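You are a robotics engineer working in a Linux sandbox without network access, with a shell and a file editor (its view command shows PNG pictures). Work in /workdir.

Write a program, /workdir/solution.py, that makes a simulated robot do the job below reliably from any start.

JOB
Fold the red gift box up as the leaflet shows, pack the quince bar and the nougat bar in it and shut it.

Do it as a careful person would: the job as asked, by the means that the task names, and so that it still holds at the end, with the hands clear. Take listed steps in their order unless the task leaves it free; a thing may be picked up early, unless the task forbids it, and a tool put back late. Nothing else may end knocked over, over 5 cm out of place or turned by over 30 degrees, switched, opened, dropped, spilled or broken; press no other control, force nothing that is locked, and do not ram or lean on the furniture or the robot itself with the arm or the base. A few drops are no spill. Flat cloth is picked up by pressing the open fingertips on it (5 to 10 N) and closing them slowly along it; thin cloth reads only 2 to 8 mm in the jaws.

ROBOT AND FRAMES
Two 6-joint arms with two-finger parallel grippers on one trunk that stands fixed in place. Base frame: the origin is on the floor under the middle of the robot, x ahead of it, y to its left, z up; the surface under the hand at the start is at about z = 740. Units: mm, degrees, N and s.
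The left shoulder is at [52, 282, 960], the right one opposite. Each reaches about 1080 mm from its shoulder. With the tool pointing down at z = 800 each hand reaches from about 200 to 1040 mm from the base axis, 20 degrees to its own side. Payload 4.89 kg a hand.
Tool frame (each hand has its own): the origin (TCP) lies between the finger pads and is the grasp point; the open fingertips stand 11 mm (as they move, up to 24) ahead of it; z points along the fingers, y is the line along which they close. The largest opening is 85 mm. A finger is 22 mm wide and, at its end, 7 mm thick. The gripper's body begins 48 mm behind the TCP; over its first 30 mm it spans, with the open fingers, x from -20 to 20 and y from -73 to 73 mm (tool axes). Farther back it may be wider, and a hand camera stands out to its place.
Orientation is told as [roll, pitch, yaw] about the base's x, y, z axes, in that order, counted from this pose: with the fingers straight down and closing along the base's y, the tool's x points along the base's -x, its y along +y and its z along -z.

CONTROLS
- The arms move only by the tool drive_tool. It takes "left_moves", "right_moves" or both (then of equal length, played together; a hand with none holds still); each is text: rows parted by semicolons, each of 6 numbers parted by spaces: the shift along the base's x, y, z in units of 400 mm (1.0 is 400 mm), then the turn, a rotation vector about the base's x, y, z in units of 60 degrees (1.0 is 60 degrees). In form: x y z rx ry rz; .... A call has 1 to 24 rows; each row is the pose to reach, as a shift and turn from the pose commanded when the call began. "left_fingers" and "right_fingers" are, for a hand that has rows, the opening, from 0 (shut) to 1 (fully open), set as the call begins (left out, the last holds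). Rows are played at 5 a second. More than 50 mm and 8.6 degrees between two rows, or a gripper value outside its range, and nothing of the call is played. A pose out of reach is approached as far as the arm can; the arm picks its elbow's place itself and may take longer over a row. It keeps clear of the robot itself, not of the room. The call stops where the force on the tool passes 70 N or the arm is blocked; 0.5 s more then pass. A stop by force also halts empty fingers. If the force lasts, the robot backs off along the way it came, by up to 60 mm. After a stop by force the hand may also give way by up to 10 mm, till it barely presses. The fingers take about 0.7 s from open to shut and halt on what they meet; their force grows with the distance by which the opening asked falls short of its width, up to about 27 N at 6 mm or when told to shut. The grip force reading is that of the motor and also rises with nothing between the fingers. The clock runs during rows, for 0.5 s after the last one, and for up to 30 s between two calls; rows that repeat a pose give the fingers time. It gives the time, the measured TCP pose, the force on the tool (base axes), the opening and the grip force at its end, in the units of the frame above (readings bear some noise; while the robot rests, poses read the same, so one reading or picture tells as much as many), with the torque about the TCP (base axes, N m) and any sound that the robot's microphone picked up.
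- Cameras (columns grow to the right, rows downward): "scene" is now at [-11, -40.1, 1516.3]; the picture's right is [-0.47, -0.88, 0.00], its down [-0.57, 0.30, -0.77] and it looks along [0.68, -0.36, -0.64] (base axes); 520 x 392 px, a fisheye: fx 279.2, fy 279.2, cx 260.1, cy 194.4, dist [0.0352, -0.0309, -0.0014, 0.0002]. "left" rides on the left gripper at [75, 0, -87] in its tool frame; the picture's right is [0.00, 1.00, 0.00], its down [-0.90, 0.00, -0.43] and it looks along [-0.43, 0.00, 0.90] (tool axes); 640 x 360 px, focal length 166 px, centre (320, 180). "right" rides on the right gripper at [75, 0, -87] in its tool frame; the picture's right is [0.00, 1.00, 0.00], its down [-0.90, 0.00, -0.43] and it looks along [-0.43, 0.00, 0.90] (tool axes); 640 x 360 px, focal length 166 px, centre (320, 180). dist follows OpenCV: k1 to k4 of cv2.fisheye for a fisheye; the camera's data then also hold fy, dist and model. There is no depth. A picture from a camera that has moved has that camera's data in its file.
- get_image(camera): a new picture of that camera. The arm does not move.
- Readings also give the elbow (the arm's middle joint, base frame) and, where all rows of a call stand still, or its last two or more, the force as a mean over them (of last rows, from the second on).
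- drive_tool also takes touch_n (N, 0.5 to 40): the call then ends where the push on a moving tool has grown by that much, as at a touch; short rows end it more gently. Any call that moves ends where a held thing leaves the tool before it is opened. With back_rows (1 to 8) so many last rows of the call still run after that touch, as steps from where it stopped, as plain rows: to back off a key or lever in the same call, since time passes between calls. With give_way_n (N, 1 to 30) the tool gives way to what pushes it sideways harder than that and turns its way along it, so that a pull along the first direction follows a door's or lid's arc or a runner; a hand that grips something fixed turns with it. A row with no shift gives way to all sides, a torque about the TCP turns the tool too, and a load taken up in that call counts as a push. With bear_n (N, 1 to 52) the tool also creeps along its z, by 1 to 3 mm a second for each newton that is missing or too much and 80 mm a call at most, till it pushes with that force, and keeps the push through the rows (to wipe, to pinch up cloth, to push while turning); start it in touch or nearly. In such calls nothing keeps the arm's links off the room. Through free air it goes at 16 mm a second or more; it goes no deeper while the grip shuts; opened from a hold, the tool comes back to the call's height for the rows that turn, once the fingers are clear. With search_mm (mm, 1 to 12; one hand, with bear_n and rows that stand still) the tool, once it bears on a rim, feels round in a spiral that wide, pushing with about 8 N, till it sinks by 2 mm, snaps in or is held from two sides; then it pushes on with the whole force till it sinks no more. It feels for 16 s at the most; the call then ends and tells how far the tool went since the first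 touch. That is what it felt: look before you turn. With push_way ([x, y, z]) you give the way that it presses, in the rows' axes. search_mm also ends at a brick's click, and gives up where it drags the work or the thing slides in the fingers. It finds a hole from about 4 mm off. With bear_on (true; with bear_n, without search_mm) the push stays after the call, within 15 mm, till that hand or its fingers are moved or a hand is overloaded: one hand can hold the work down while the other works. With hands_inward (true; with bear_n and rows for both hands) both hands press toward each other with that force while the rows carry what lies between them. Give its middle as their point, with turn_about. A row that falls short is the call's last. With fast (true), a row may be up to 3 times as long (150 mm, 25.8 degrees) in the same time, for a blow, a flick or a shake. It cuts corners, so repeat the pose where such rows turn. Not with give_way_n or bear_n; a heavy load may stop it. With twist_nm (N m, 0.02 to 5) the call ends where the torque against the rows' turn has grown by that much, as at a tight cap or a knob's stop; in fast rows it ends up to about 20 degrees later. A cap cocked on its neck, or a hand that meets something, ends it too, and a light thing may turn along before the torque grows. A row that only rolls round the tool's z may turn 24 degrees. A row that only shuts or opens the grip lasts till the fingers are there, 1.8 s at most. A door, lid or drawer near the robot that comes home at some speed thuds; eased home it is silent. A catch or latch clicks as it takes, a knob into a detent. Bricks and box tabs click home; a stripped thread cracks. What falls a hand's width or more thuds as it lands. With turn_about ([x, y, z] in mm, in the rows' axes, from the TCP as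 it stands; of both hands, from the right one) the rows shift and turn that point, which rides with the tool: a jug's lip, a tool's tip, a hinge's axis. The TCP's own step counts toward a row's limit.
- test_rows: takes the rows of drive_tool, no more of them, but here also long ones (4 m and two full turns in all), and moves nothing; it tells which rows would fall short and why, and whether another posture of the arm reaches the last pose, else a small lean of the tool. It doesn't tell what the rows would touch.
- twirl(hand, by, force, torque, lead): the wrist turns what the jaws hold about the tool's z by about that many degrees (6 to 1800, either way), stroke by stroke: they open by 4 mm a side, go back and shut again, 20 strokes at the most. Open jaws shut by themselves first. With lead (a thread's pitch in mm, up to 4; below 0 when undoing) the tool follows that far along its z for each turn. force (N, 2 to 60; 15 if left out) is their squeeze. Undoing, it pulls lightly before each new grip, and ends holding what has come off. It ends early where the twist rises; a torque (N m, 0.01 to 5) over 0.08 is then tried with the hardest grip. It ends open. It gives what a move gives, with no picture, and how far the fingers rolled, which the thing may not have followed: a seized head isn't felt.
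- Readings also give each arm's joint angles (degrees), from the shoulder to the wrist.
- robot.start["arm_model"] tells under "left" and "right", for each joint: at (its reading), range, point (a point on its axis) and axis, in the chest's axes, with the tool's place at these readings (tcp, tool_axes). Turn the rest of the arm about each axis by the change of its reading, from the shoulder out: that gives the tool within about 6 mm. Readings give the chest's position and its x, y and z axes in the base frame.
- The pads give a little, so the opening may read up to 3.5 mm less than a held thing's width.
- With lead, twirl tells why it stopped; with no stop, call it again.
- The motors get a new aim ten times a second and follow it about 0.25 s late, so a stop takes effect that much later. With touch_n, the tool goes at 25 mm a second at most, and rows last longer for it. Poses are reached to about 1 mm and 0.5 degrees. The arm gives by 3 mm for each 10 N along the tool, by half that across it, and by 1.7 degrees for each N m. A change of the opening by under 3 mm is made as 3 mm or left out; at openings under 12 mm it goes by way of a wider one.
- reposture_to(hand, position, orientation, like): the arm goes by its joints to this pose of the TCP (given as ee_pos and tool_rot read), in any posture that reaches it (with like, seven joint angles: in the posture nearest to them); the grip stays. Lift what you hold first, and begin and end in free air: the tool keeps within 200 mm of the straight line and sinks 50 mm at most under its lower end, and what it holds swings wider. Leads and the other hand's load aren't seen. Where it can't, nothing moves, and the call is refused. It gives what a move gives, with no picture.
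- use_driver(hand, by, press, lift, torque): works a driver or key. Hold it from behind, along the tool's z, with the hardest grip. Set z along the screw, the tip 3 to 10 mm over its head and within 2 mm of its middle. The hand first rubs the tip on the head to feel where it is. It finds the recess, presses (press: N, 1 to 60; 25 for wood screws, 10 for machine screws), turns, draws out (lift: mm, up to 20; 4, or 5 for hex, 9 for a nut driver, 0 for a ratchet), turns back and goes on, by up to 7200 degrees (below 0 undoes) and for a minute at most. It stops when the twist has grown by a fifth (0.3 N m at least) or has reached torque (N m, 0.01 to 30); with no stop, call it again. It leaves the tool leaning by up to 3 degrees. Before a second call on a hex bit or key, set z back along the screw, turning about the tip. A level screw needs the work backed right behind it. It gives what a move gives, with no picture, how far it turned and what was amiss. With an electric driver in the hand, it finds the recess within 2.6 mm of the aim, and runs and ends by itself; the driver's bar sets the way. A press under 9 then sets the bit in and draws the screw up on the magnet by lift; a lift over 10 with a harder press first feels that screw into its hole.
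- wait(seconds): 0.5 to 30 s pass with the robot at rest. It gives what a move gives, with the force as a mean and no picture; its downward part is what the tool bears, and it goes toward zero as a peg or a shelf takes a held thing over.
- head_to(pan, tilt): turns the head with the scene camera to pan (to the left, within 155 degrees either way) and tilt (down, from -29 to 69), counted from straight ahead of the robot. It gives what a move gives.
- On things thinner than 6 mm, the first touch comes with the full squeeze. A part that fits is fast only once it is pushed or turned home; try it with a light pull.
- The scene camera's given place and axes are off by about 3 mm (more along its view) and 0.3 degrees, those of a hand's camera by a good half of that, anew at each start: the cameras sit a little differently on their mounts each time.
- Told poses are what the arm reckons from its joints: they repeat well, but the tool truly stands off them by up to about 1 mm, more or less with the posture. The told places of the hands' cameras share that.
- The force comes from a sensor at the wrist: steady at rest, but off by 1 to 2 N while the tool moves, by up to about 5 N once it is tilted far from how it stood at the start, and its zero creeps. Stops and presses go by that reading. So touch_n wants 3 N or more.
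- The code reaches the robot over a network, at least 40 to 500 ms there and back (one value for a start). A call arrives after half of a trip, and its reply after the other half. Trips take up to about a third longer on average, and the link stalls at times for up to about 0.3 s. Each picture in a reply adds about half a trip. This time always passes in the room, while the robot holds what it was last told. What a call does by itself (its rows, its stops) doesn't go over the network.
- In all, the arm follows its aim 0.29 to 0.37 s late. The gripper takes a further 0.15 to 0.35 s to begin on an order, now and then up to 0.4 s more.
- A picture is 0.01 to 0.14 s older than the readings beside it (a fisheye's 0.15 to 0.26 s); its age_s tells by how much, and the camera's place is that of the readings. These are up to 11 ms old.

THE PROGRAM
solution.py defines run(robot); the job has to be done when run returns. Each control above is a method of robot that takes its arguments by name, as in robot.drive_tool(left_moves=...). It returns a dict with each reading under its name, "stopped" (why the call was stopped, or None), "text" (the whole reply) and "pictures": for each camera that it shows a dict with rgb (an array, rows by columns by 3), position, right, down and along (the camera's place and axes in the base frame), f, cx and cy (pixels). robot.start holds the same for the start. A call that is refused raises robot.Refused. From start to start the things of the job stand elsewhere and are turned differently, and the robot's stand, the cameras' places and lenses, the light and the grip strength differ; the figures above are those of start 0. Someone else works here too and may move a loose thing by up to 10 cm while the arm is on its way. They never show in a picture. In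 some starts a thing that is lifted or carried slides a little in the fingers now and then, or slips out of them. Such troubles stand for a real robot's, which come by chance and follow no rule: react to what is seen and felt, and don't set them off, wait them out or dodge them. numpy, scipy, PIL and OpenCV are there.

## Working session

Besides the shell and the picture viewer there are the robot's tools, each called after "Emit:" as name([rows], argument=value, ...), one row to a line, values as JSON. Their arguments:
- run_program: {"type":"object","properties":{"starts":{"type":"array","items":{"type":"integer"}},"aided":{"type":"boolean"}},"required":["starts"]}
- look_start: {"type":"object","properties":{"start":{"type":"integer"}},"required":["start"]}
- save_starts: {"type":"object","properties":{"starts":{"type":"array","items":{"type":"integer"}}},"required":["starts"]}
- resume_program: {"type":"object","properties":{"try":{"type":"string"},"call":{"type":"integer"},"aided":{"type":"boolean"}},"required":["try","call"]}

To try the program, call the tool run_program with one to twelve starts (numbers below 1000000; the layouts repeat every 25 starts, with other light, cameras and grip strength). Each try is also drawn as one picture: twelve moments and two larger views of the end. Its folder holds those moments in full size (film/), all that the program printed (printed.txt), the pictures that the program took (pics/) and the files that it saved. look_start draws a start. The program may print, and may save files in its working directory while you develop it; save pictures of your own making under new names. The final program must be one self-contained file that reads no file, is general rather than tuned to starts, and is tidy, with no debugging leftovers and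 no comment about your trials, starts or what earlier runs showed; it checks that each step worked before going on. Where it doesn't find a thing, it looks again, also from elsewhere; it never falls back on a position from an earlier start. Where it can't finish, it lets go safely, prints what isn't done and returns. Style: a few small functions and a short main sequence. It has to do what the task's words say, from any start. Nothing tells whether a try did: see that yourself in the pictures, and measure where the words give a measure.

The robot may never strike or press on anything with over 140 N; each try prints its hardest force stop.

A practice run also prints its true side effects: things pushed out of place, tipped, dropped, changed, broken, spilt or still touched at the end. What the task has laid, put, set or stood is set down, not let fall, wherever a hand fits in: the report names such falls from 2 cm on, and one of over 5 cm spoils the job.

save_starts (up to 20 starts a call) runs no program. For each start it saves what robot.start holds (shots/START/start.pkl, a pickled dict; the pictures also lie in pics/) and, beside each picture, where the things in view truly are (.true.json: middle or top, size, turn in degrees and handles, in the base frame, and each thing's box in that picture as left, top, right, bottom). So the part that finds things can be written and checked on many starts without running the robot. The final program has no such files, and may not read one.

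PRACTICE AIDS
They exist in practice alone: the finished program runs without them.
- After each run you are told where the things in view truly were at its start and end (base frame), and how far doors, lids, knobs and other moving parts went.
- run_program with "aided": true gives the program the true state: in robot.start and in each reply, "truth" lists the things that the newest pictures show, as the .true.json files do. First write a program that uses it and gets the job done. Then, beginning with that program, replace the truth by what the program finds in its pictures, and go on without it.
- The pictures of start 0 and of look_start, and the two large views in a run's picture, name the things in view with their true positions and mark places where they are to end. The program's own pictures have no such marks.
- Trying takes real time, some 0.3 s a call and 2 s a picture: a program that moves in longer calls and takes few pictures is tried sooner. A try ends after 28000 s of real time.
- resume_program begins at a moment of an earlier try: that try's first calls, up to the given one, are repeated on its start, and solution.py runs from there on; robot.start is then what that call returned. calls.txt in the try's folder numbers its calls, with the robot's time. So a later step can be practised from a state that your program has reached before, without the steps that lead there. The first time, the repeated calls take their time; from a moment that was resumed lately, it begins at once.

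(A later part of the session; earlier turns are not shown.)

```bash
cd /workdir && cat src/e_moves.py src/d_room.py
```

```text
# ---------------------------------------------------------------- motions, in the box frame

def tip(width):
    """How far the fingertips stand ahead of the grasp point at this opening."""
    return np.interp(width, [0, 25, 40, 55, 70, 85], [24, 24, 22.6, 20.1, 16.4, 11])


def lean(x, y, camera):
    """Axes of a hand that leans by x and y per unit of height, with its camera to the given side."""
    ahead = -unit(vec(x, y, 1))
    across = unit(camera - ahead * (camera @ ahead))
    return np.array([across, np.cross(ahead, across), ahead]).T


def tool(point, axes, pad=(0, 0, 24)):
    """The pose that puts a point of the hand, by default its shut fingertips, at the point."""
    return pose(axes, vec(*point) - axes @ vec(*pad))


def touching(point, normal, axes, width=0):
    """The pose in which the foremost corner of the fingertips touches a face near the point."""
    return tool(point + normal * (np.abs(normal @ axes) @ (11, 7 + width / 2, 0)), axes, (0, 0, tip(width)))


def watch(side):
    """Where a hand waits, with the whole box in its camera's view."""
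    return pose(lean(side * .43, -.38, vec(side * .75, -.66, 0)), (side * 114, -100, 202))


def home(side, *via):
    return Move({side: [*via, watch(side)]})


def aside(side):
    return Move({side: [shifted(watch(side), (side * 110, 0, 10))]})


SEATS = {'wing': (120.5, 122, 15, 4.5), 'back': (152.5, 64.5, 11, 11),
         'front': (152.5, -64.5, 11, -11), 'lid': (94.5, 228.5, 11, 11)}
SEAT_PAIRS = [('wing', 'wing'), ('wing', 'front'), ('front', 'wing'), ('back', 'front'), ('front', 'back'),
              ('lid', 'front'), ('front', 'lid')]
CAGES = [{RIGHT: (right, way, way * a), LEFT: (left, -way, -way * b)}
         for (right, left), way, a, b in product(SEAT_PAIRS, (1, -1), (1, -1), (1, -1))]


def seat_pose(seat, height, out=0):
    """A shut finger that stands in, or a little out of, an inner corner of the blank's outline."""
    name, end, camera = seat
    x, y, out_x, out_y = SEATS[name]
    return tool((end * (x + out * out_x), y + out * out_y, height), lean(0, 0, camera * X))


def behind_back(angle, yaw=0, gap=0, base=np.eye(4), side=RIGHT):
    """The fingertips behind the back wall, which stands at this angle to the table.

    Where the box's yaw turns a low wall away from the robot, the hand comes more from the side to reach it.
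    """
    away = np.interp(yaw, [-135, -90], [0, 1]) * np.interp(angle, [52, 72], [1, 0])
    slope = np.interp(angle, [45, 50, 60, 70, 90], [2.1, 1.8, 1.4, 1.15, 1]) * (1 - .2 * away)
    axes, normal = lean(side * (1.15 + away), slope, Z) @ turn(Z, -side * 15), vec(0, -sin(angle), cos(angle))
    foot = base[:3] @ (side * np.interp(angle, [55, 80], [79, 72]), 56, 1, 1)
    return tool(foot + 49 * vec(0, cos(angle), sin(angle)) - (1 + gap) * normal, axes,
                (11 * np.sign(axes[:, 0] @ normal), 7 * np.sign(axes[:, 1] @ normal), 24))


def way_behind(angle, yaw=0, base=np.eye(4), side=RIGHT):
    """From the waiting place round the wing to behind the back wall."""
    near = behind_back(angle, yaw, 9, base, side)
    beside = shifted(near, (side * 110, 5, 15))
    return [tool((side * 200, 20, 160), lean(side, .4, vec(side * .3, -1, 1))), beside, near]


def raise_back(yaw, edge):
    """The open left hand rocks the blank on the table's edge, so that the right gets behind the back wall."""
    def rocked(angle):
        return edge @ hinge(0 * X, X, angle) @ np.linalg.inv(edge)

    def clamp(angle, height):
        return rocked(angle) @ tool((30, -58, height), lean(0, 0, -X), (0, 0, tip(85)))

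    entry, shares = way_behind(44, yaw, rocked(42)), np.linspace(0, 1, 10)
    yield Move({RIGHT: entry[:1]}, {RIGHT: 0, LEFT: 85})
    yield Move({LEFT: [clamp(0, 60), clamp(0, 8)]})
    yield Move({LEFT: [clamp(0, -1.5)]}, step=4)
    yield Move({LEFT: [clamp(angle, -1.5) for angle in range(5, 46, 5)]}, pause=.2)
    yield Move({RIGHT: entry[1:]})
    yield Move({LEFT: [clamp(45 * (1 - t), -1.5 - 5 * t) for t in shares],
                RIGHT: [behind_back(46 + 24 * t, yaw, 0, rocked(42 * (1 - t))) for t in shares]})
    yield Move({RIGHT: [behind_back(angle, yaw) for angle in (80, 90, 100, 113)]}, pause=10)
    yield Move({RIGHT: [behind_back(angle, yaw) for angle in (95, 80, 68, 56)] + way_behind(56, yaw)[::-1]})
    yield Move({LEFT: [clamp(0, 10)]}, step=10)
    yield home(LEFT, clamp(0, 70))
    yield home(RIGHT)


def crease_back(yaw, now, end):
    """The left fingertips hold the base down, from so low that the lid passes over them."""
    def on_base(height):
        return tool((35, -15, height), lean(0, -2.3, -Y), (11, 0, 24))

    yield Move({LEFT: [on_base(70), on_base(9)]}, {LEFT: 0, RIGHT: 0})
    yield Move({LEFT: [on_base(-4.5)]}, step=5)
    yield Move({RIGHT: way_behind(now, yaw)})
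    yield Move({RIGHT: [behind_back(angle, yaw) for angle in np.linspace(now, end, 10)]}, pause=15)
    yield home(RIGHT, *[behind_back(angle, yaw) for angle in np.linspace(end, 88, 6)], *way_behind(85, yaw)[::-1])
    yield home(LEFT, on_base(70))


def under_front(angle, radius=50):
    point = 62, -56 - radius * cos(angle) - sin(angle), 1 + radius * sin(angle) - cos(angle)
    return tool(point, lean(0, -1.19, -Y), (-11, 0, 24))


def crease_front(now, end):
    """The right fingertips hold a side wall down; the left lift the front wall from below the table's edge."""
    def on_strip(height):
        return tool((138, 20, height), lean(.5, 0, X), (11, 0, 24))

    yield Move({RIGHT: [on_strip(70), on_strip(9)]}, {RIGHT: 0})
    yield Move({RIGHT: [on_strip(-7)]}, step=5)
    yield Move({LEFT: [under_front(50, 130), under_front(20, 85), under_front(now - 9, 82)]}, {LEFT: 0})
    yield Move({LEFT: [under_front(now - 12)]}, step=15)
    yield Move({LEFT: [under_front(angle) for angle in np.linspace(now, end, 11)]}, pause=15)
    yield home(LEFT, *[under_front(angle) for angle in np.linspace(end, 60, 6)], under_front(50, 110))
    yield home(RIGHT, on_strip(70))


def on_wall(side, height=33):
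    """The fingers astride the front wall, by which a hand holds the box."""
    return tool((side * (30 + height / 2), -56, height), lean(side * .5, 0, side * X))


def take_wall(side):
    yield Move({side: [on_wall(side, 100), on_wall(side)]}, {side: 45})
    yield Move({}, {side: 0}, pause=.6)


def leave_wall(side):
    yield Move({}, {side: 45}, pause=.4)
    yield home(side, on_wall(side, 100))


EAR_PATHS = {1: np.array([(-45, 48, 1.1, 0), (0, 44, 1.1, -.1), (45, 40, .9, -.35), (90, 36, .5, -.42), (145, 36, .2, -.45)]),
             -1: np.array([(-45, 45, .3, -.3), (20, 40, .3, -.1), (90, 36, .2, 0), (145, 38, .1, 0)])}


def fold_ear(side, wall, end):
    """A shut finger sweeps an ear of the back wall (1) or of the front wall (-1) round into the box."""
    def at(angle, height=14, out=0):
        radius, x, y = (np.interp(angle, EAR_PATHS[wall][:, 0], column) for column in EAR_PATHS[wall][:, 1:].T)
        point = side * (88.3 + (radius + out) * cos(angle)), wall * (56 - (radius + out) * sin(angle)), height
        return tool(point, lean(side * x, y, -Y))

    approach = [at(15, 110, 55), at(-45, 70, 35)] if wall > 0 else [at(-45, 90)]
    yield Move({side: approach + [at(-45)]}, {side: 0})
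    yield Move({side: [at(angle) for angle in np.linspace(-45, end, 12)]}, pause=1)
    yield Move({side: [at(angle) for angle in np.linspace(end, 50, 6)] + [at(45, 85, 15)]})


def view_ears(side):
    return Move({side: [tool((side * 200, 70, 110), lean(side, -.1, -Y))]}, pause=.2)


def right_back(side):
    """Brings the back wall upright again; when it leans back, its ears keep the side walls from closing."""
    yield Move({side: way_behind(72, side=side)}, {side: 0})
    yield Move({side: [behind_back(angle, side=side) for angle in (80, 90, 97)]}, step=15, pause=2)
    yield home(side, *way_behind(82, side=side)[::-1])


def at_side(side, x, z, slope, width=0):
    """The inner fingertip at x and z beside or over a side wall."""
    axes = lean(side * slope, 0, -Y)
    return tool((side * x, -12, z), axes, (0, -width / 2 * np.sign(axes[0, 1] * side), tip(width)))


def raise_side(side):
    """The holding hand tips the box so that a finger gets under the side wall and raises it."""
    def rolled(angle):
        return hinge(-side * 92 * X, Y, -side * angle) @ on_wall(-side)

    at = partial(at_side, side)
    arc = [at(90.5 + r * cos(a), r * sin(a), slope)
           for r, a, slope in ((100, 32, .8), (97, 50, .75), (95, 65, .65), (95, 78, .5))]
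    yield Move({side: [at(232, 100, .5)]}, {side: 0})
    yield Move({side: [at(232, 70, .55), at(228, 30, .6)], -side: [rolled(7), rolled(14)]})
    yield Move({side: [at(188, 24, .75), *arc], -side: [rolled(14), rolled(4), rolled(0)]}, step=25)
    yield Move({side: [at(110, 95, .36, 50)]}, {side: 50}, pause=.4)
    yield Move({side: [at(85, 100, .36, 50), at(62, 92, .36, 50), at(50, 68, .36, 50)]}, step=20)


def catch_side(side):
    """Gets astride a side wall that has sprung half open, and stands it up."""
    at = partial(at_side, side)
    yield Move({side: [at(130, 150, 1, 85), at(75, 94, 1, 85)]}, {side: 85})
    yield Move({side: [at(34, 104, 1, 85)]}, step=15)
    yield Move({side: [at(58, 80, 1, 50)]}, {side: 50}, pause=.4)
    yield Move({side: [at(50, 68, .5, 50)]}, step=15)


def tuck_side(side):
    """Turns the inner wall down over the ears."""
    yield Move({side: [at_side(side, 50, 45, .3, 50), at_side(side, 53, 28, .1, 50)]}, step=20)
    yield Move({side: [at_side(side, 70, 22, 0, 28)]}, {side: 28}, pause=.4)


def squeeze_side(side):
    """Squeezes the inner wall against the outer one and draws it down, its tabs into their slots."""
    yield Move({side: [at_side(side, 88.5, 22, 0)]}, {side: 28}, pause=.2)
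    yield Move({}, {side: 0}, pause=1)
    yield Move({side: [at_side(side, 88.5, 11, 0)]}, step=4, pause=.4)


def above_side(side):
    yield Move({}, {side: 28}, pause=.4)
    yield Move({side: [at_side(side, 88.5, 90, 0)]})


def press_side(side, depth):
    """Presses on the top of a side wall to drive its tabs home."""
    yield Move({}, {side: 0}, pause=.4)
    yield Move({side: [at_side(side, 88, 68, 0)]})
    yield Move({side: [at_side(side, 88, 62 - depth, 0)]}, step=4, pause=.6)
    yield Move({side: [at_side(side, 88, 90, 0)]}, step=15)


GRIP_HEIGHT, CARRY_HEIGHT = 6, 82


def over_bar(bar, height, ahead=0):
    """The fingers round a bar that lies along x, their tips at this height."""
    return tool((ahead, 0, height), lean(-.2, 0, -X), (0, 0, tip(bar.width)))


def over_slot(bar, height, ahead=0):
    """The same where the bar is to lie, across the box."""
    return pose(turn(Z, 90), (bar.slot, 1, 0)) @ over_bar(bar, height, ahead)


def gate(height):
    """A pose beside the box, by which the right hand gets round the open lid."""
    return tool((220, -60, height), lean(0, -.2, -Y))


def take_bar(bar, floor):
    yield Move({RIGHT: [over_bar(bar, 40)]}, {RIGHT: bar.width + 24})
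    yield Move({RIGHT: [over_bar(bar, floor + GRIP_HEIGHT)]}, step=8, pause=.2)
    yield Move({}, {RIGHT: bar.width - 8}, pause=.6)
    yield Move({RIGHT: [over_bar(bar, CARRY_HEIGHT)]}, step=15)


def set_bar_down(bar, floor):
    yield Move({RIGHT: [over_bar(bar, CARRY_HEIGHT), over_bar(bar, 30)]}, step=20)
    yield Move({RIGHT: [over_bar(bar, floor + GRIP_HEIGHT)]}, step=6, pause=.2)


def bring_bar(bar):
    yield Move({RIGHT: [gate(CARRY_HEIGHT), over_slot(bar, CARRY_HEIGHT, -15), over_slot(bar, CARRY_HEIGHT)]}, step=35)


def put_bar(bar, slid=0):
    yield Move({RIGHT: [over_slot(bar, CARRY_HEIGHT, -slid), over_slot(bar, 24, -slid)]}, step=20)
    yield Move({RIGHT: [over_slot(bar, CARD + GRIP_HEIGHT, -slid)]}, step=6, pause=.2)
    yield Move({}, {RIGHT: bar.width + 6}, pause=.4)
    yield Move({RIGHT: [over_slot(bar, 60, -slid), over_slot(bar, 110, -20)]}, step=30)


def fold_tuck(side, end=116):
    def at(angle, x=63):
        axes = turn(X, angle) @ np.array([Z, np.cross(-side * X, Z), -side * X]).T
        return tool(vec(side * x, 56, 170.5) + turn(X, angle) @ (38 * Z), axes)

    yield Move({side: [at(0, 135), at(0)]}, {side: 50})
    yield Move({}, {side: 0}, pause=.6)
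    yield Move({side: [at(angle) for angle in np.linspace(0, end, 7)]}, pause=.2)
    yield Move({side: [at(90), at(62)]})
    yield Move({}, {side: 25}, pause=.4)
    yield Move({side: [at(62, 160)]})


def fold_wing(side):
    """One finger turns the wing in, and then both squeeze it flat against the lid."""
    def at(x, y, width=55):
        return tool((side * x, y + width / 2, 112), lean(side * 1.43, 0, side * X), (0, 0, tip(width)))

    yield Move({side: [at(175, 30), at(165, 84), at(120, 84)]}, {side: 55})
    yield Move({side: [at(120, 62), at(112, 40), at(98, 28), at(78, 24), at(54, 28)]}, step=20)
    yield Move({side: [at(54, 54.5, 0)]}, {side: 0}, pause=.8)
    yield Move({}, {side: 55}, pause=.4)
    yield home(side, at(80, 26), at(140, 26))


def shut_lid(now=0):
    """The right hand pushes the lid down; the left stops the box from sliding, then steers the tuck in.

    The tuck is bent no further than it has to be, since its spring against the front wall keeps the lid shut.
    """
    def on_lid(angle, gap=0):
        return touching(vec(22, 56, 61) + turn(X, angle) @ (0, 1 + gap, 88), turn(X, angle) @ Y, lean(.5, .2, X))

    def on_tuck(lid, angle, radius=36):
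        point = vec(0, 56, 61) + turn(X, lid) @ (109.5 * Z) + turn(X, lid + angle) @ (0, 1, radius)
        return touching(point, turn(X, lid + angle) @ Y, lean(0, -1.19, -Y), 50)

    def in_front(y, z):
        return touching(vec(0, y, z), -Y, lean(0, -1.19, -Y), 50)

    behind = on_lid(now, 16)
    yield Move({RIGHT: [tool((140, -20, 170), behind[:3, :3]), shifted(behind, 100 * X), behind]}, {RIGHT: 0, LEFT: 50})
    yield Move({LEFT: [in_front(-110, 75), in_front(-72, 40)]})
    yield Move({LEFT: [in_front(-57, 40)]}, step=5)
    yield Move({RIGHT: [on_lid(angle) for angle in np.linspace(now, 57, 8)]}, step=15)
    yield Move({LEFT: [in_front(-105, 60), in_front(-105, 132), on_tuck(55, 45)]}, step=20)
    yield Move({LEFT: [on_tuck(55, angle) for angle in (60, 75, 90, 102, 112)]}, step=10)
    yield Move({RIGHT: [on_lid(63), on_lid(69)], LEFT: [on_tuck(61, 112, 28), on_tuck(67, 110, 19)]}, step=6)
    yield Move({LEFT: [in_front(-110, 110)]}, step=20)
    yield Move({RIGHT: [on_lid(angle) for angle in (76, 83, 90, 95)]}, step=6, pause=8)
    yield Move({RIGHT: [on_lid(90, 50)]}, step=10)
    yield Move({s: [watch(s)] for s in HANDS})


# ---------------------------------------------------------------- the room

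class Room:
    """The table top and what else stands on it, from one picture, as maps of distances."""
    CELL, CORNER, SHAPE = 10, vec(100, -800), (130, 160)
    LOW, TALL = 28, 280

    def __init__(self, picture, box, edge, bars):
        cells = self.CORNER + self.CELL * grid(*map(np.arange, self.SHAPE)).reshape(*self.SHAPE, 2)
        points = np.dstack([cells, np.full(self.SHAPE, TABLE)])
        hue, card = (sample(*tinted([picture], tint)[0], points) for tint in (greenish, red))
        beyond = apply(np.linalg.inv(frame(edge)), points)[..., 1] > 0
        round_blank = self.hull((apply(frame(box), box_outline({})[0])[:, :2] - self.CORNER) / self.CELL)
        blank = ndimage.binary_dilation(ndimage.binary_dilation(round_blank) & (card > .4))
        near = ndimage.binary_dilation(round_blank, iterations=8) & ~round_blank & beyond
        bare = (np.abs(hue / np.nanmedian(hue[near]) - 1.04) < .1) & beyond
        patches = ndimage.label(ndimage.binary_opening(bare, iterations=2))[0]
        top = self.hull(np.argwhere(np.isin(patches, patches[near & (patches > 0)]) | blank & beyond))
        things = ndimage.binary_erosion(top, iterations=2) & ~bare & ~blank
        things = ndimage.binary_opening(things, np.ones((3, 3)))
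        board = np.linalg.norm(cells - np.mean(bars, 0)[:2], axis=-1) < 150
        self.maps = {'low': self.distances(self.hull(np.argwhere(things & board))), 'tall': self.distances(things & ~board),
                     'rim': self.distances(beyond & ~top)}
        self.edge = edge

    def hull(self, cells):
        corners = cv2.convexHull(np.round(cells[:, ::-1]).astype(np.int32))
        return cv2.fillConvexPoly(np.zeros(self.SHAPE, np.uint8), corners, 1) > 0

    def distances(self, mask):
        mask[0, 0] = True
        return self.CELL * np.where(mask, .5 - ndimage.distance_transform_edt(mask),
                                    ndimage.distance_transform_edt(~mask) - .5)

    def distance(self, name, points):
        cells = np.moveaxis((points[..., :2] - self.CORNER) / self.CELL, -1, 0)
        return ndimage.map_coordinates(self.maps[name], cells, order=1, mode='nearest')

    def inland(self, points):
        """How far points lie inside the table's edges."""
        edge = frame(self.edge)
        return np.minimum((points - edge[:3, 3]) @ edge[:3, 1], self.distance('rim', points))

    def gap(self, points):
        """How far points are from the other things on the table."""
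        height = points[..., 2] - TABLE
        return np.minimum(np.maximum(self.distance('low', points), height - self.LOW),
                          np.maximum(self.distance('tall', points), height - self.TALL))

    def leeway(self, tools):
        """The least room in mm that the hands have at these poses: in reach, joints and clearance."""
        rooms, balls = [], []
        for side, poses in tools.items():
            joints, spare, middles = posture(side, poses)
            travel = np.ptp(JOINT_RANGES, axis=1) / 2 - np.abs(wrap(joints - JOINT_RANGES.mean(1)))
            over_table = np.maximum(middles[..., 2] - TABLE, -self.inland(middles))
            rooms += [spare, 3 * travel.min(-1), (self.gap(middles) - BALL_RADII).min(-1),
                      (over_table - BALL_RADII)[..., 4:].min(-1)]
            balls.append(middles.astype(np.float32))
        if len(balls) == 2:
            apart = np.linalg.norm(balls[0][..., :, None, :] - balls[1][..., None, :, :], axis=-1)
            rooms.append((apart - BALL_RADII - BALL_RADII[:, None]).min((-1, -2)))
        return np.min(rooms, 0)

    def leeway_for(self, moves, places):
        """For each place of the box, the least room that the hands have in these moves."""
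        stops = [{s: watch(s) for s in HANDS}]
        for move in moves:
            for i in range(max(map(len, move.paths.values()), default=0)):
                stops.append({**stops[-1], **{s: path[min(i, len(path) - 1)] for s, path in move.paths.items()}})
        tools = {s: np.array([stop[s] for stop in stops]) for s in HANDS}
        return np.array([self.leeway({s: box @ tools[s] for s in HANDS}).min() for box in frame(places)])
```

```bash
cd /workdir && cat src/f_plan.py src/g_steps.py
```

```text
# ---------------------------------------------------------------- where to work

INSET = 60
FOLDED_WALLS = {'front': 90, 'back': 90}
CAGE_POSES = {s: np.array([seat_pose(cage[s], 0, 1) for cage in CAGES]) for s in HANDS}


def apart(a, b):
    """How far two places are apart, in mm; a degree counts as three."""
    gap = np.subtract(a, b)
    return np.hypot(np.linalg.norm(gap[..., :2], axis=-1), 3 * wrap(gap[..., 2]))


def way(start, end):
    return np.linspace(start, (*end[:2], start[2] + wrap(end[2] - start[2])), 9)


def box_leeway(room, places, folds):
    """For each place, the room that the box has: to other things, and against tipping off the table."""
    frames = frame(places)
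    gaps = room.gap(apply(frames, box_outline(folds)[0][::2])).min(-1)
    return np.minimum(gaps, room.inland(apply(frames, vec(0, 0 if folds else 55, 0)[None])[:, 0]) - 45)


def can_slide(room, start, end, folds):
    leeway = box_leeway(room, way(start, end), folds)
    return leeway.min() >= min(8, leeway[0] - 3, leeway[-1] - 3)


def cage_leeway(room, places):
    """For each pair of finger seats and each place of the blank, the room that the hands have."""
    tools = {s: frame(places) @ CAGE_POSES[s][:, None] for s in HANDS}
    return np.min([room.leeway(tools), *(room.inland(poses[..., :3, 3]) - 10 for poses in tools.values())], 0)


def plan_stroke(room, start, goal):
    """The first stop, and the finger seats for it, on the cheapest chain of straight slides to the goal."""
    random = np.random.default_rng(0)
    line = way(start, goal)
    stops = line[0] + random.random((700, 1)) * (line[-1] - line[0]) + random.normal(0, (60, 60, 10), (700, 3))
    stops = np.vstack([start, goal, stops[box_leeway(room, stops, {}) > 8][:300]])
    at_stops = cage_leeway(room, stops)
    leeway = np.max([np.minimum.outer(row, row) for row in at_stops], 0)
    lengths, seats = apart(stops[:, None], stops), {}
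    for _ in range(1500):
        costs = np.where(leeway > 2, 1 + lengths / 300 + 8 / np.clip(leeway, 2, 25), 0)
        following = dijkstra(costs, indices=1, return_predecessors=True)[1]
        if following[0] < 0:
            break
        i = 0
        while (i, following[i]) in seats:
            i = following[i]
        if i == 1:
            return stops[following[0]], seats[0, following[0]]
        j = following[i]
        along = cage_leeway(room, way(stops[i], stops[j])).min(1) if can_slide(room, stops[i], stops[j], {}) else 0 * X
        leeway[i, j] = leeway[j, i] = along.max()
        seats[i, j] = CAGES[np.minimum(along, 20).argmax()]
    raise Trouble('the hands cannot slide the blank to the edge of the table')


def plan_station(room, box):
    """The place at the table's edge, with the front wall over it, that leaves the most room for both walls."""
    spots = apply(frame(room.edge), grid(both_ways(500, 10), [INSET], [0]))
    places = spots * (1, 1, 0) + room.edge[2] * Z
    moves = [*raise_back(room.edge[2], pose(np.eye(3), -INSET * Y)), *crease_back(room.edge[2], 50, 152),
             *crease_front(0, 140), *take_wall(LEFT)]
    leeway = np.min([room.leeway_for(moves, places), box_leeway(room, places, {}) - 5,
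                     cage_leeway(room, places).max(0)], 0)
    return places[np.argmax(np.minimum(leeway, 24) - .02 * apart(places, box))]


def plan_bench(room, box, holder, moves):
    """The nearest place on the table with room for these moves, to which the holding hand can draw the box."""
    places = box + grid(both_ways(250, 25), both_ways(250, 25), both_ways(50, 10))
    places = places[(box_leeway(room, places, FOLDED_WALLS) > 15) & (room.inland(frame(places)[:, :3, 3]) > 95)]
    merit = np.minimum(room.leeway_for(moves, places), 25) - .03 * apart(places, box)
    for place in places[np.argsort(-merit)]:
        if can_slide(room, box, place, FOLDED_WALLS) and room.leeway_for(take_wall(holder), way(box, place)).min() > 0:
            return place
    return box


# ---------------------------------------------------------------- the job

SEEN, SEEN_NEAR, SEEN_EDGE = .06, .15, .2
ANYWHERE = vec(680, 0, 0)


class Job:
    """The hands, and what is known of the work: where the box is and how its creases stand."""

    def __init__(self, robot):
        self.arms = Arms(robot)
        self.folds, self.bars = {}, {}
        self.place = self.room = self.holder = self.pictures = self.views = None

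    def play(self, moves):
        self.arms.play(moves, frame(self.place))

    def overview(self):
        """Pictures of the table with the hands out of the way, the head turned further each time."""
        self.arms.go({s: [pose(lean(0, 0, -X), (400, -s * 520, TABLE + 290))] for s in HANDS})
        for pan in 0, -30, 30:
            self.arms.robot.head_to(pan=pan, tilt=48)
            yield from self.arms.pictures('scene')

    def watch(self):
        free = [s for s in HANDS if s != self.holder]
        self.play([Move({s: [watch(s)] for s in free}, {s: 85 for s in free}, pause=.2)])

    def look(self):
        self.pictures = self.arms.pictures('left', 'right')
        self.views = tinted(self.pictures, red)

    def locate(self, *unsure):
        """Finds the box anew, and tells by how much it stood off its known place."""
        self.look()
        before, outline = self.place, box_outline(self.folds)
        rough, score = fit(self.views, outline, before, 120, 30, 10, 3)
        if score > SEEN:
            firm = box_outline(self.folds, moving_with([*unsure, 'lid'] if self.folds else []))
            self.place = fit(self.views, firm, rough, 5, 2, 2)[0]
        else:
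            rough, score = fit(tinted(self.arms.pictures('scene'), red), outline, before, 250, 60, 14, 3)
            check(score > SEEN / 2, 'the box is not to be seen')
            self.place = rough
        return apart(self.place, before)

    def find(self, *unsure):
        """Looks from the waiting places until the box stays where it is known to be."""
        for _ in range(4):
            self.watch()
            if self.locate(*unsure) < 25:
                return
        raise Trouble('the box keeps moving')

    def judge(self, options):
        """Takes over those of these crease angles that fit the last look best."""
        box = frame(self.place)
        self.folds.update(max(options, key=lambda folds: contrast(self.views, box_outline({**self.folds, **folds}), box, 4)))

    def measure(self, name, most=130):
        """Looks at the box, and tells the angle at which a crease stands."""
        if self.holder:
            self.watch()
            self.look()
        else:
            self.find(name)
        self.judge({name: angle} for angle in range(-10, most + 1, 2))
        return self.folds[name]

    def card_share(self, side, spots):
        """At what share of these spots a hand's camera sees card."""
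        view, = tinted(self.arms.pictures(HANDS[side]), red)
        return np.mean(sample(*view, apply(frame(self.place), spots)) > .4)

    def check_folded(self, side, flap):
        """Checks that nothing shows where the flap would be if it were not folded."""
        edge = BORDERS[flap][0]
        spots = apply(folding(flap, {**self.folds, flap: 0}), .4 * edge + .6 * edge.mean(0))
        check(self.card_share(side, spots) < .8, 'a flap still stands out')

    def hold(self, side, moves):
        """Takes the box by its front wall and draws it to where there is room for the moves."""
        if self.holder != side:
            self.release()
            self.find()
            self.holder = side
            self.play(take_wall(side))
        moves = [*take_wall(side), *moves, *leave_wall(side), *take_wall(-side)]
        bench = plan_bench(self.room, self.place, side, moves)
        if apart(bench, self.place) > 0:
            frames = frame(way(self.place, bench)[1:])
            self.arms.go({side: list(frames @ on_wall(side)), -side: list(frames @ watch(-side))}, step=20)
            self.place = bench
            self.watch()
            check(self.locate() < 20, 'the box did not follow the hand')
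            self.place = bench

    def release(self):
        if self.holder:
            holder, self.holder = self.holder, None
            self.play(leave_wall(holder))

    def back_off(self):
        """Opens the hands and draws them out of whatever they are in."""
        self.holder = None
        out = {s: self.arms.aim[s] @ pose(np.eye(3), -70 * Z) for s in HANDS}
        up = {s: shifted(out[s], max(0, TABLE + 200 - out[s][2, 3]) * Z) for s in HANDS}
        opening = Move({}, {s: np.clip(self.arms.width(s) + 6, 45, 85) for s in HANDS}, pause=.6)
        for move in opening, Move({s: [out[s], up[s]] for s in HANDS}, step=20):
            with suppress(Trouble, self.arms.robot.Refused):
                self.arms.play([move])


def search_bar(picture, bar):
    return fit(tinted([picture], bar.tint), bar_outline(bar, BOARD), ANYWHERE, 420, 90, 8, 8)


def survey(job):
    """Finds the blank, the bars, the table's edge and everything that is in the way."""
    for picture in job.overview():
        job.place, score = fit(tinted([picture], red), box_outline({}), ANYWHERE, 350, 180, 18, 3)
        edge, edge_score = find_edge([picture], job.place)
        places, scores = zip(*(search_bar(picture, bar) for bar in BARS))
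        if min(score, *scores) > SEEN and edge_score > SEEN_EDGE:
            job.bars, job.room = dict(zip(BARS, places)), Room(picture, job.place, edge, places)
            return
    raise Trouble('the blank, the bars or the edge of the table are not to be seen')


def watch_blank(job):
    """Looks at the blank, however it is turned, from the robot's side, and at the table's edge with it."""
    for _ in range(4):
        middle = (frame(job.place) @ (0, 40, 0, 1))[:2]
        job.arms.play([Move({s: [watch(s)] for s in HANDS}, {s: 85 for s in HANDS}, pause=.2)], frame((*middle, -100)))
        if job.locate() < 40:
            break
    edge, score = find_edge(job.pictures, job.place, job.room.edge[2])
    if score > SEEN_EDGE:
        job.room.edge = edge


def slide(job, stop, cage):
    """Stands a shut finger of each hand in a corner of the blank's outline, and carries the blank along."""
    def seats(place, height, out):
        return {s: [frame(place) @ seat_pose(cage[s], height, out)] for s in HANDS}

    job.arms.go(seats(job.place, 60, 1), {s: 0 for s in HANDS}, pause=.2)
    if job.locate() > 15:
        return
    job.arms.go(seats(job.place, 7, 1), step=25)
    job.arms.go(seats(job.place, -3.5, 1), step=4)
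    job.arms.go(seats(job.place, -3.5, 0), step=6)
    frames = frame(way(job.place, stop)[1:])
    job.arms.go({s: list(frames @ seat_pose(cage[s], -3.5)) for s in HANDS}, step=14, pause=.2)
    job.place = stop
    job.arms.go({s: seats(stop, -3.5, .3)[s] + seats(stop, 70, .6)[s] for s in HANDS})


def slide_to_edge(job):
    """Brings the blank to the table's edge; returns that edge in the box frame."""
    watch_blank(job)
    station = plan_station(job.room, job.place)
    for _ in range(9):
        edge = frame(job.room.edge)
        station = station * (1, 1, 0) + job.room.edge[2] * Z + edge[:3, 1] * (INSET - (station - edge[:3, 3]) @ edge[:3, 1])
        along, across, _ = (job.place - station) @ edge[:3, :3]
        if abs(along) < 12 and abs(across) < 4.5 and abs(wrap(job.place[2] - station[2])) < 2.5:
            return np.linalg.inv(frame(job.place)) @ edge
        slide(job, *plan_stroke(job.room, job.place, station))
        watch_blank(job)
    raise Trouble('the blank does not follow the fingers')


def start_back_wall(job):
    if job.folds and job.measure('back') > 35:
        return
    job.folds.clear()
    edge = slide_to_edge(job)
    job.folds['back'] = 50
    job.play(raise_back(job.place[2], edge))
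    check(job.measure('back') > 35, 'the back wall does not come up')


def crease_wall(job, name, ends, enough):
    """Bends a wall over, further each time, till it stays at an angle that is enough."""
    for end in ends:
        now = job.measure(name) if name in job.folds else 0
        if now >= enough:
            return
        job.folds[name] = 88
        job.play(crease_back(job.place[2], now, end) if name == 'back' else crease_front(now, end))
    check(job.measure(name) >= enough - 8, f'the {name} wall does not stay up')


def fold_ears(job, side):
    ears = ('back ear', side), ('front ear', side)
    moves = [*fold_ear(side, 1, 152), *fold_ear(side, -1, 145), view_ears(side)]
    job.hold(-side, moves)
    job.folds.update(dict.fromkeys([*ears, 'front'], 90))
    job.play(moves)
    for ear in ears:
        job.check_folded(side, ear)
    job.measure('back')


def fold_side(job, side):
    """Folds a side wall over the ears; it is locked once both of its tabs have clicked."""
    outer, inner = ('outer', side), ('inner', side)
    job.hold(-side, [*right_back(side), *raise_side(side), *tuck_side(side), *squeeze_side(side)])
    for _ in range(3):
        if job.measure('back') >= 87:
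            break
        job.play(right_back(side))
    if inner in job.folds:
        job.judge({outer: a, inner: b} for a, b in product(range(0, 91, 6), range(0, 181, 15)))
    bent = job.folds.get(inner, 0)
    job.folds.update({outer: 90, inner: 180})
    job.play(above_side(side) if bent > 150 else [*(catch_side if bent > 45 else raise_side)(side), *tuck_side(side)])
    job.play(squeeze_side(side))
    gripped = job.arms.width(side)
    job.play(above_side(side))
    for depth in 10, 14, 18:
        if job.arms.clicks < 2 and gripped > 3:
            job.play(press_side(side, depth))
    check(job.arms.clicks >= 2, 'the tabs of a side wall did not click home')
    job.arms.clicks = 0


def see_bar(job, bar, guess, floor, span):
    views = tinted(job.arms.pictures('right'), bar.tint)
    place, score = fit(views, bar_outline(bar, floor), guess, span, min(span, 90), 3 if span < 30 else 7, 8)
    return place if score > SEEN_NEAR else None


def see_in_slot(job, bar, floor):
    """How far the bar lies from its place in the box, along and across; None if it is not there."""
    slot = (frame(job.place) @ (bar.slot, 1, 0, 1))[:3] * (1, 1, 0) + (job.place[2] + 90) * Z
    seen = see_bar(job, bar, slot, floor, 24)
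    return seen if seen is None else (seen - slot) @ frame(slot)[:3, :3]


def hover(job, bar):
    """Brings the right hand over the bar, and returns the height of what the bar lies on."""
    for _ in range(5):
        place = job.bars[bar]
        floor = BOARD if job.room.distance('low', place[None])[0] < 0 else 0
        options = place + np.outer((0, 180), Z)
        hovers = frame(options) @ over_bar(bar, 100)
        rolls = posture(RIGHT, hovers)[0][:, 5] - posture(RIGHT, job.arms.aim[RIGHT])[0][5]
        best = np.argmax(np.minimum(job.room.leeway({RIGHT: hovers}), 20) - .05 * np.abs(rolls))
        job.arms.go({RIGHT: [hovers[best]]}, {RIGHT: 85}, pause=.2)
        seen = see_bar(job, bar, options[best], floor, 140)
        if seen is None:
            job.bars[bar] = max((search_bar(picture, bar) for picture in job.overview()), key=lambda found: found[1])[0]
            raise Trouble(f'the {bar.name} is not where it was')
        seen[2] = options[best][2] + wrap(seen[2] - options[best][2], 180)
        job.bars[bar] = seen
        if apart(seen, options[best]) < 12:
            return floor
    raise Trouble(f'the {bar.name} keeps moving')


def carry(job, bar, floor):
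    """Takes the bar to the box and sets it down; it is looked for next where it left the hand."""
    def check_grip():
        if job.arms.width(RIGHT) < bar.width - 5.5:
            job.bars[bar] = vec(*job.arms.let_go[RIGHT][:2, 3], job.bars[bar][2])
            raise Trouble(f'the {bar.name} is not in the hand')

    job.arms.let_go = job.arms.aim
    job.arms.play(take_bar(bar, floor), frame(job.bars[bar]))
    check_grip()
    job.play(bring_bar(bar))
    check_grip()
    off = see_in_slot(job, bar, CARRY_HEIGHT - GRIP_HEIGHT)
    job.play(put_bar(bar, off[0] if off is not None and abs(off[0]) > 3 else 0))


def place_for_packing(job):
    job.hold(LEFT, [*leave_wall(LEFT), aside(LEFT), *(move for bar in BARS for move in put_bar(bar)), home(RIGHT)])
    job.release()


def pack(job, bar):
    job.find()
    job.play([aside(LEFT), Move({RIGHT: [gate(130)]})])
    floor = hover(job, bar)
    try:
        carry(job, bar, floor)
    except Trouble:
        if bar.width - 5.5 < job.arms.width(RIGHT) < bar.width + 3:
            job.arms.go({RIGHT: [shifted(job.arms.aim[RIGHT], 50 * Z), frame(job.place) @ gate(130)]})
            job.arms.play(set_bar_down(bar, floor), frame(job.bars[bar]))
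        raise
    check(see_in_slot(job, bar, CARD) is not None, f'the {bar.name} is not in the box')


def fold_tuck_flap(job):
    job.hold(RIGHT, [*fold_tuck(LEFT), *fold_wing(LEFT)])
    job.folds['tuck'] = 60
    job.play([*fold_tuck(LEFT), home(LEFT)])
    job.check_folded(LEFT, 'tuck')


def fold_lid_wing(job, side):
    job.hold(-side, [*fold_wing(side), *leave_wall(-side), *(shut_lid() if side == RIGHT else ())])
    job.folds['wing', side] = 92
    job.play(fold_wing(side))
    job.check_folded(side, ('wing', side))


def close_lid(job):
    job.release()
    job.folds['tuck'] = 62
    now = job.measure('lid', 76)
    job.folds.update({'lid': 90, 'tuck': 90})
    job.play(shut_lid(now))
    job.find()
    for side in HANDS:
        over_far_rim = grid([-side * 80], both_ways(45, 5), [75])
        check(job.card_share(side, over_far_rim) < .15, 'the lid does not stay shut')


STEPS = [('find the things', survey),
         ('raise the back wall', start_back_wall),
         ('crease the back wall', crease_wall, 'back', (152, 160), 86),
         ('crease the front wall', crease_wall, 'front', (143, 152), 78),
         *((f'fold the {HANDS[side]} ears in', fold_ears, side) for side in (RIGHT, LEFT)),
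         *((f'lock the {HANDS[side]} side wall', fold_side, side) for side in (LEFT, RIGHT)),
         ('place the box for packing', place_for_packing),
         *((f'pack the {bar.name}', pack, bar) for bar in BARS),
         ('fold the tuck flap', fold_tuck_flap),
         *((f'fold the {HANDS[side]} wing', fold_lid_wing, side) for side in (LEFT, RIGHT)),
         ('shut the lid', close_lid)]


def carry_out(job, name, step, *arguments):
    """Does a step, afresh after any trouble; tells whether it got done."""
    for _ in range(5):
        try:
            step(job, *arguments)
            return True
        except (Trouble, job.arms.robot.Refused) as trouble:
            print(f'Trying to {name}: {trouble}.')
            job.back_off()
    return False


def run(robot):
    job = Job(robot)
    for index, step in enumerate(STEPS):
        if not carry_out(job, *step):
            print('Not done:', ', '.join(name for name, *_ in STEPS[index:]))
            return
    print('The box is folded, packed and shut.')
```

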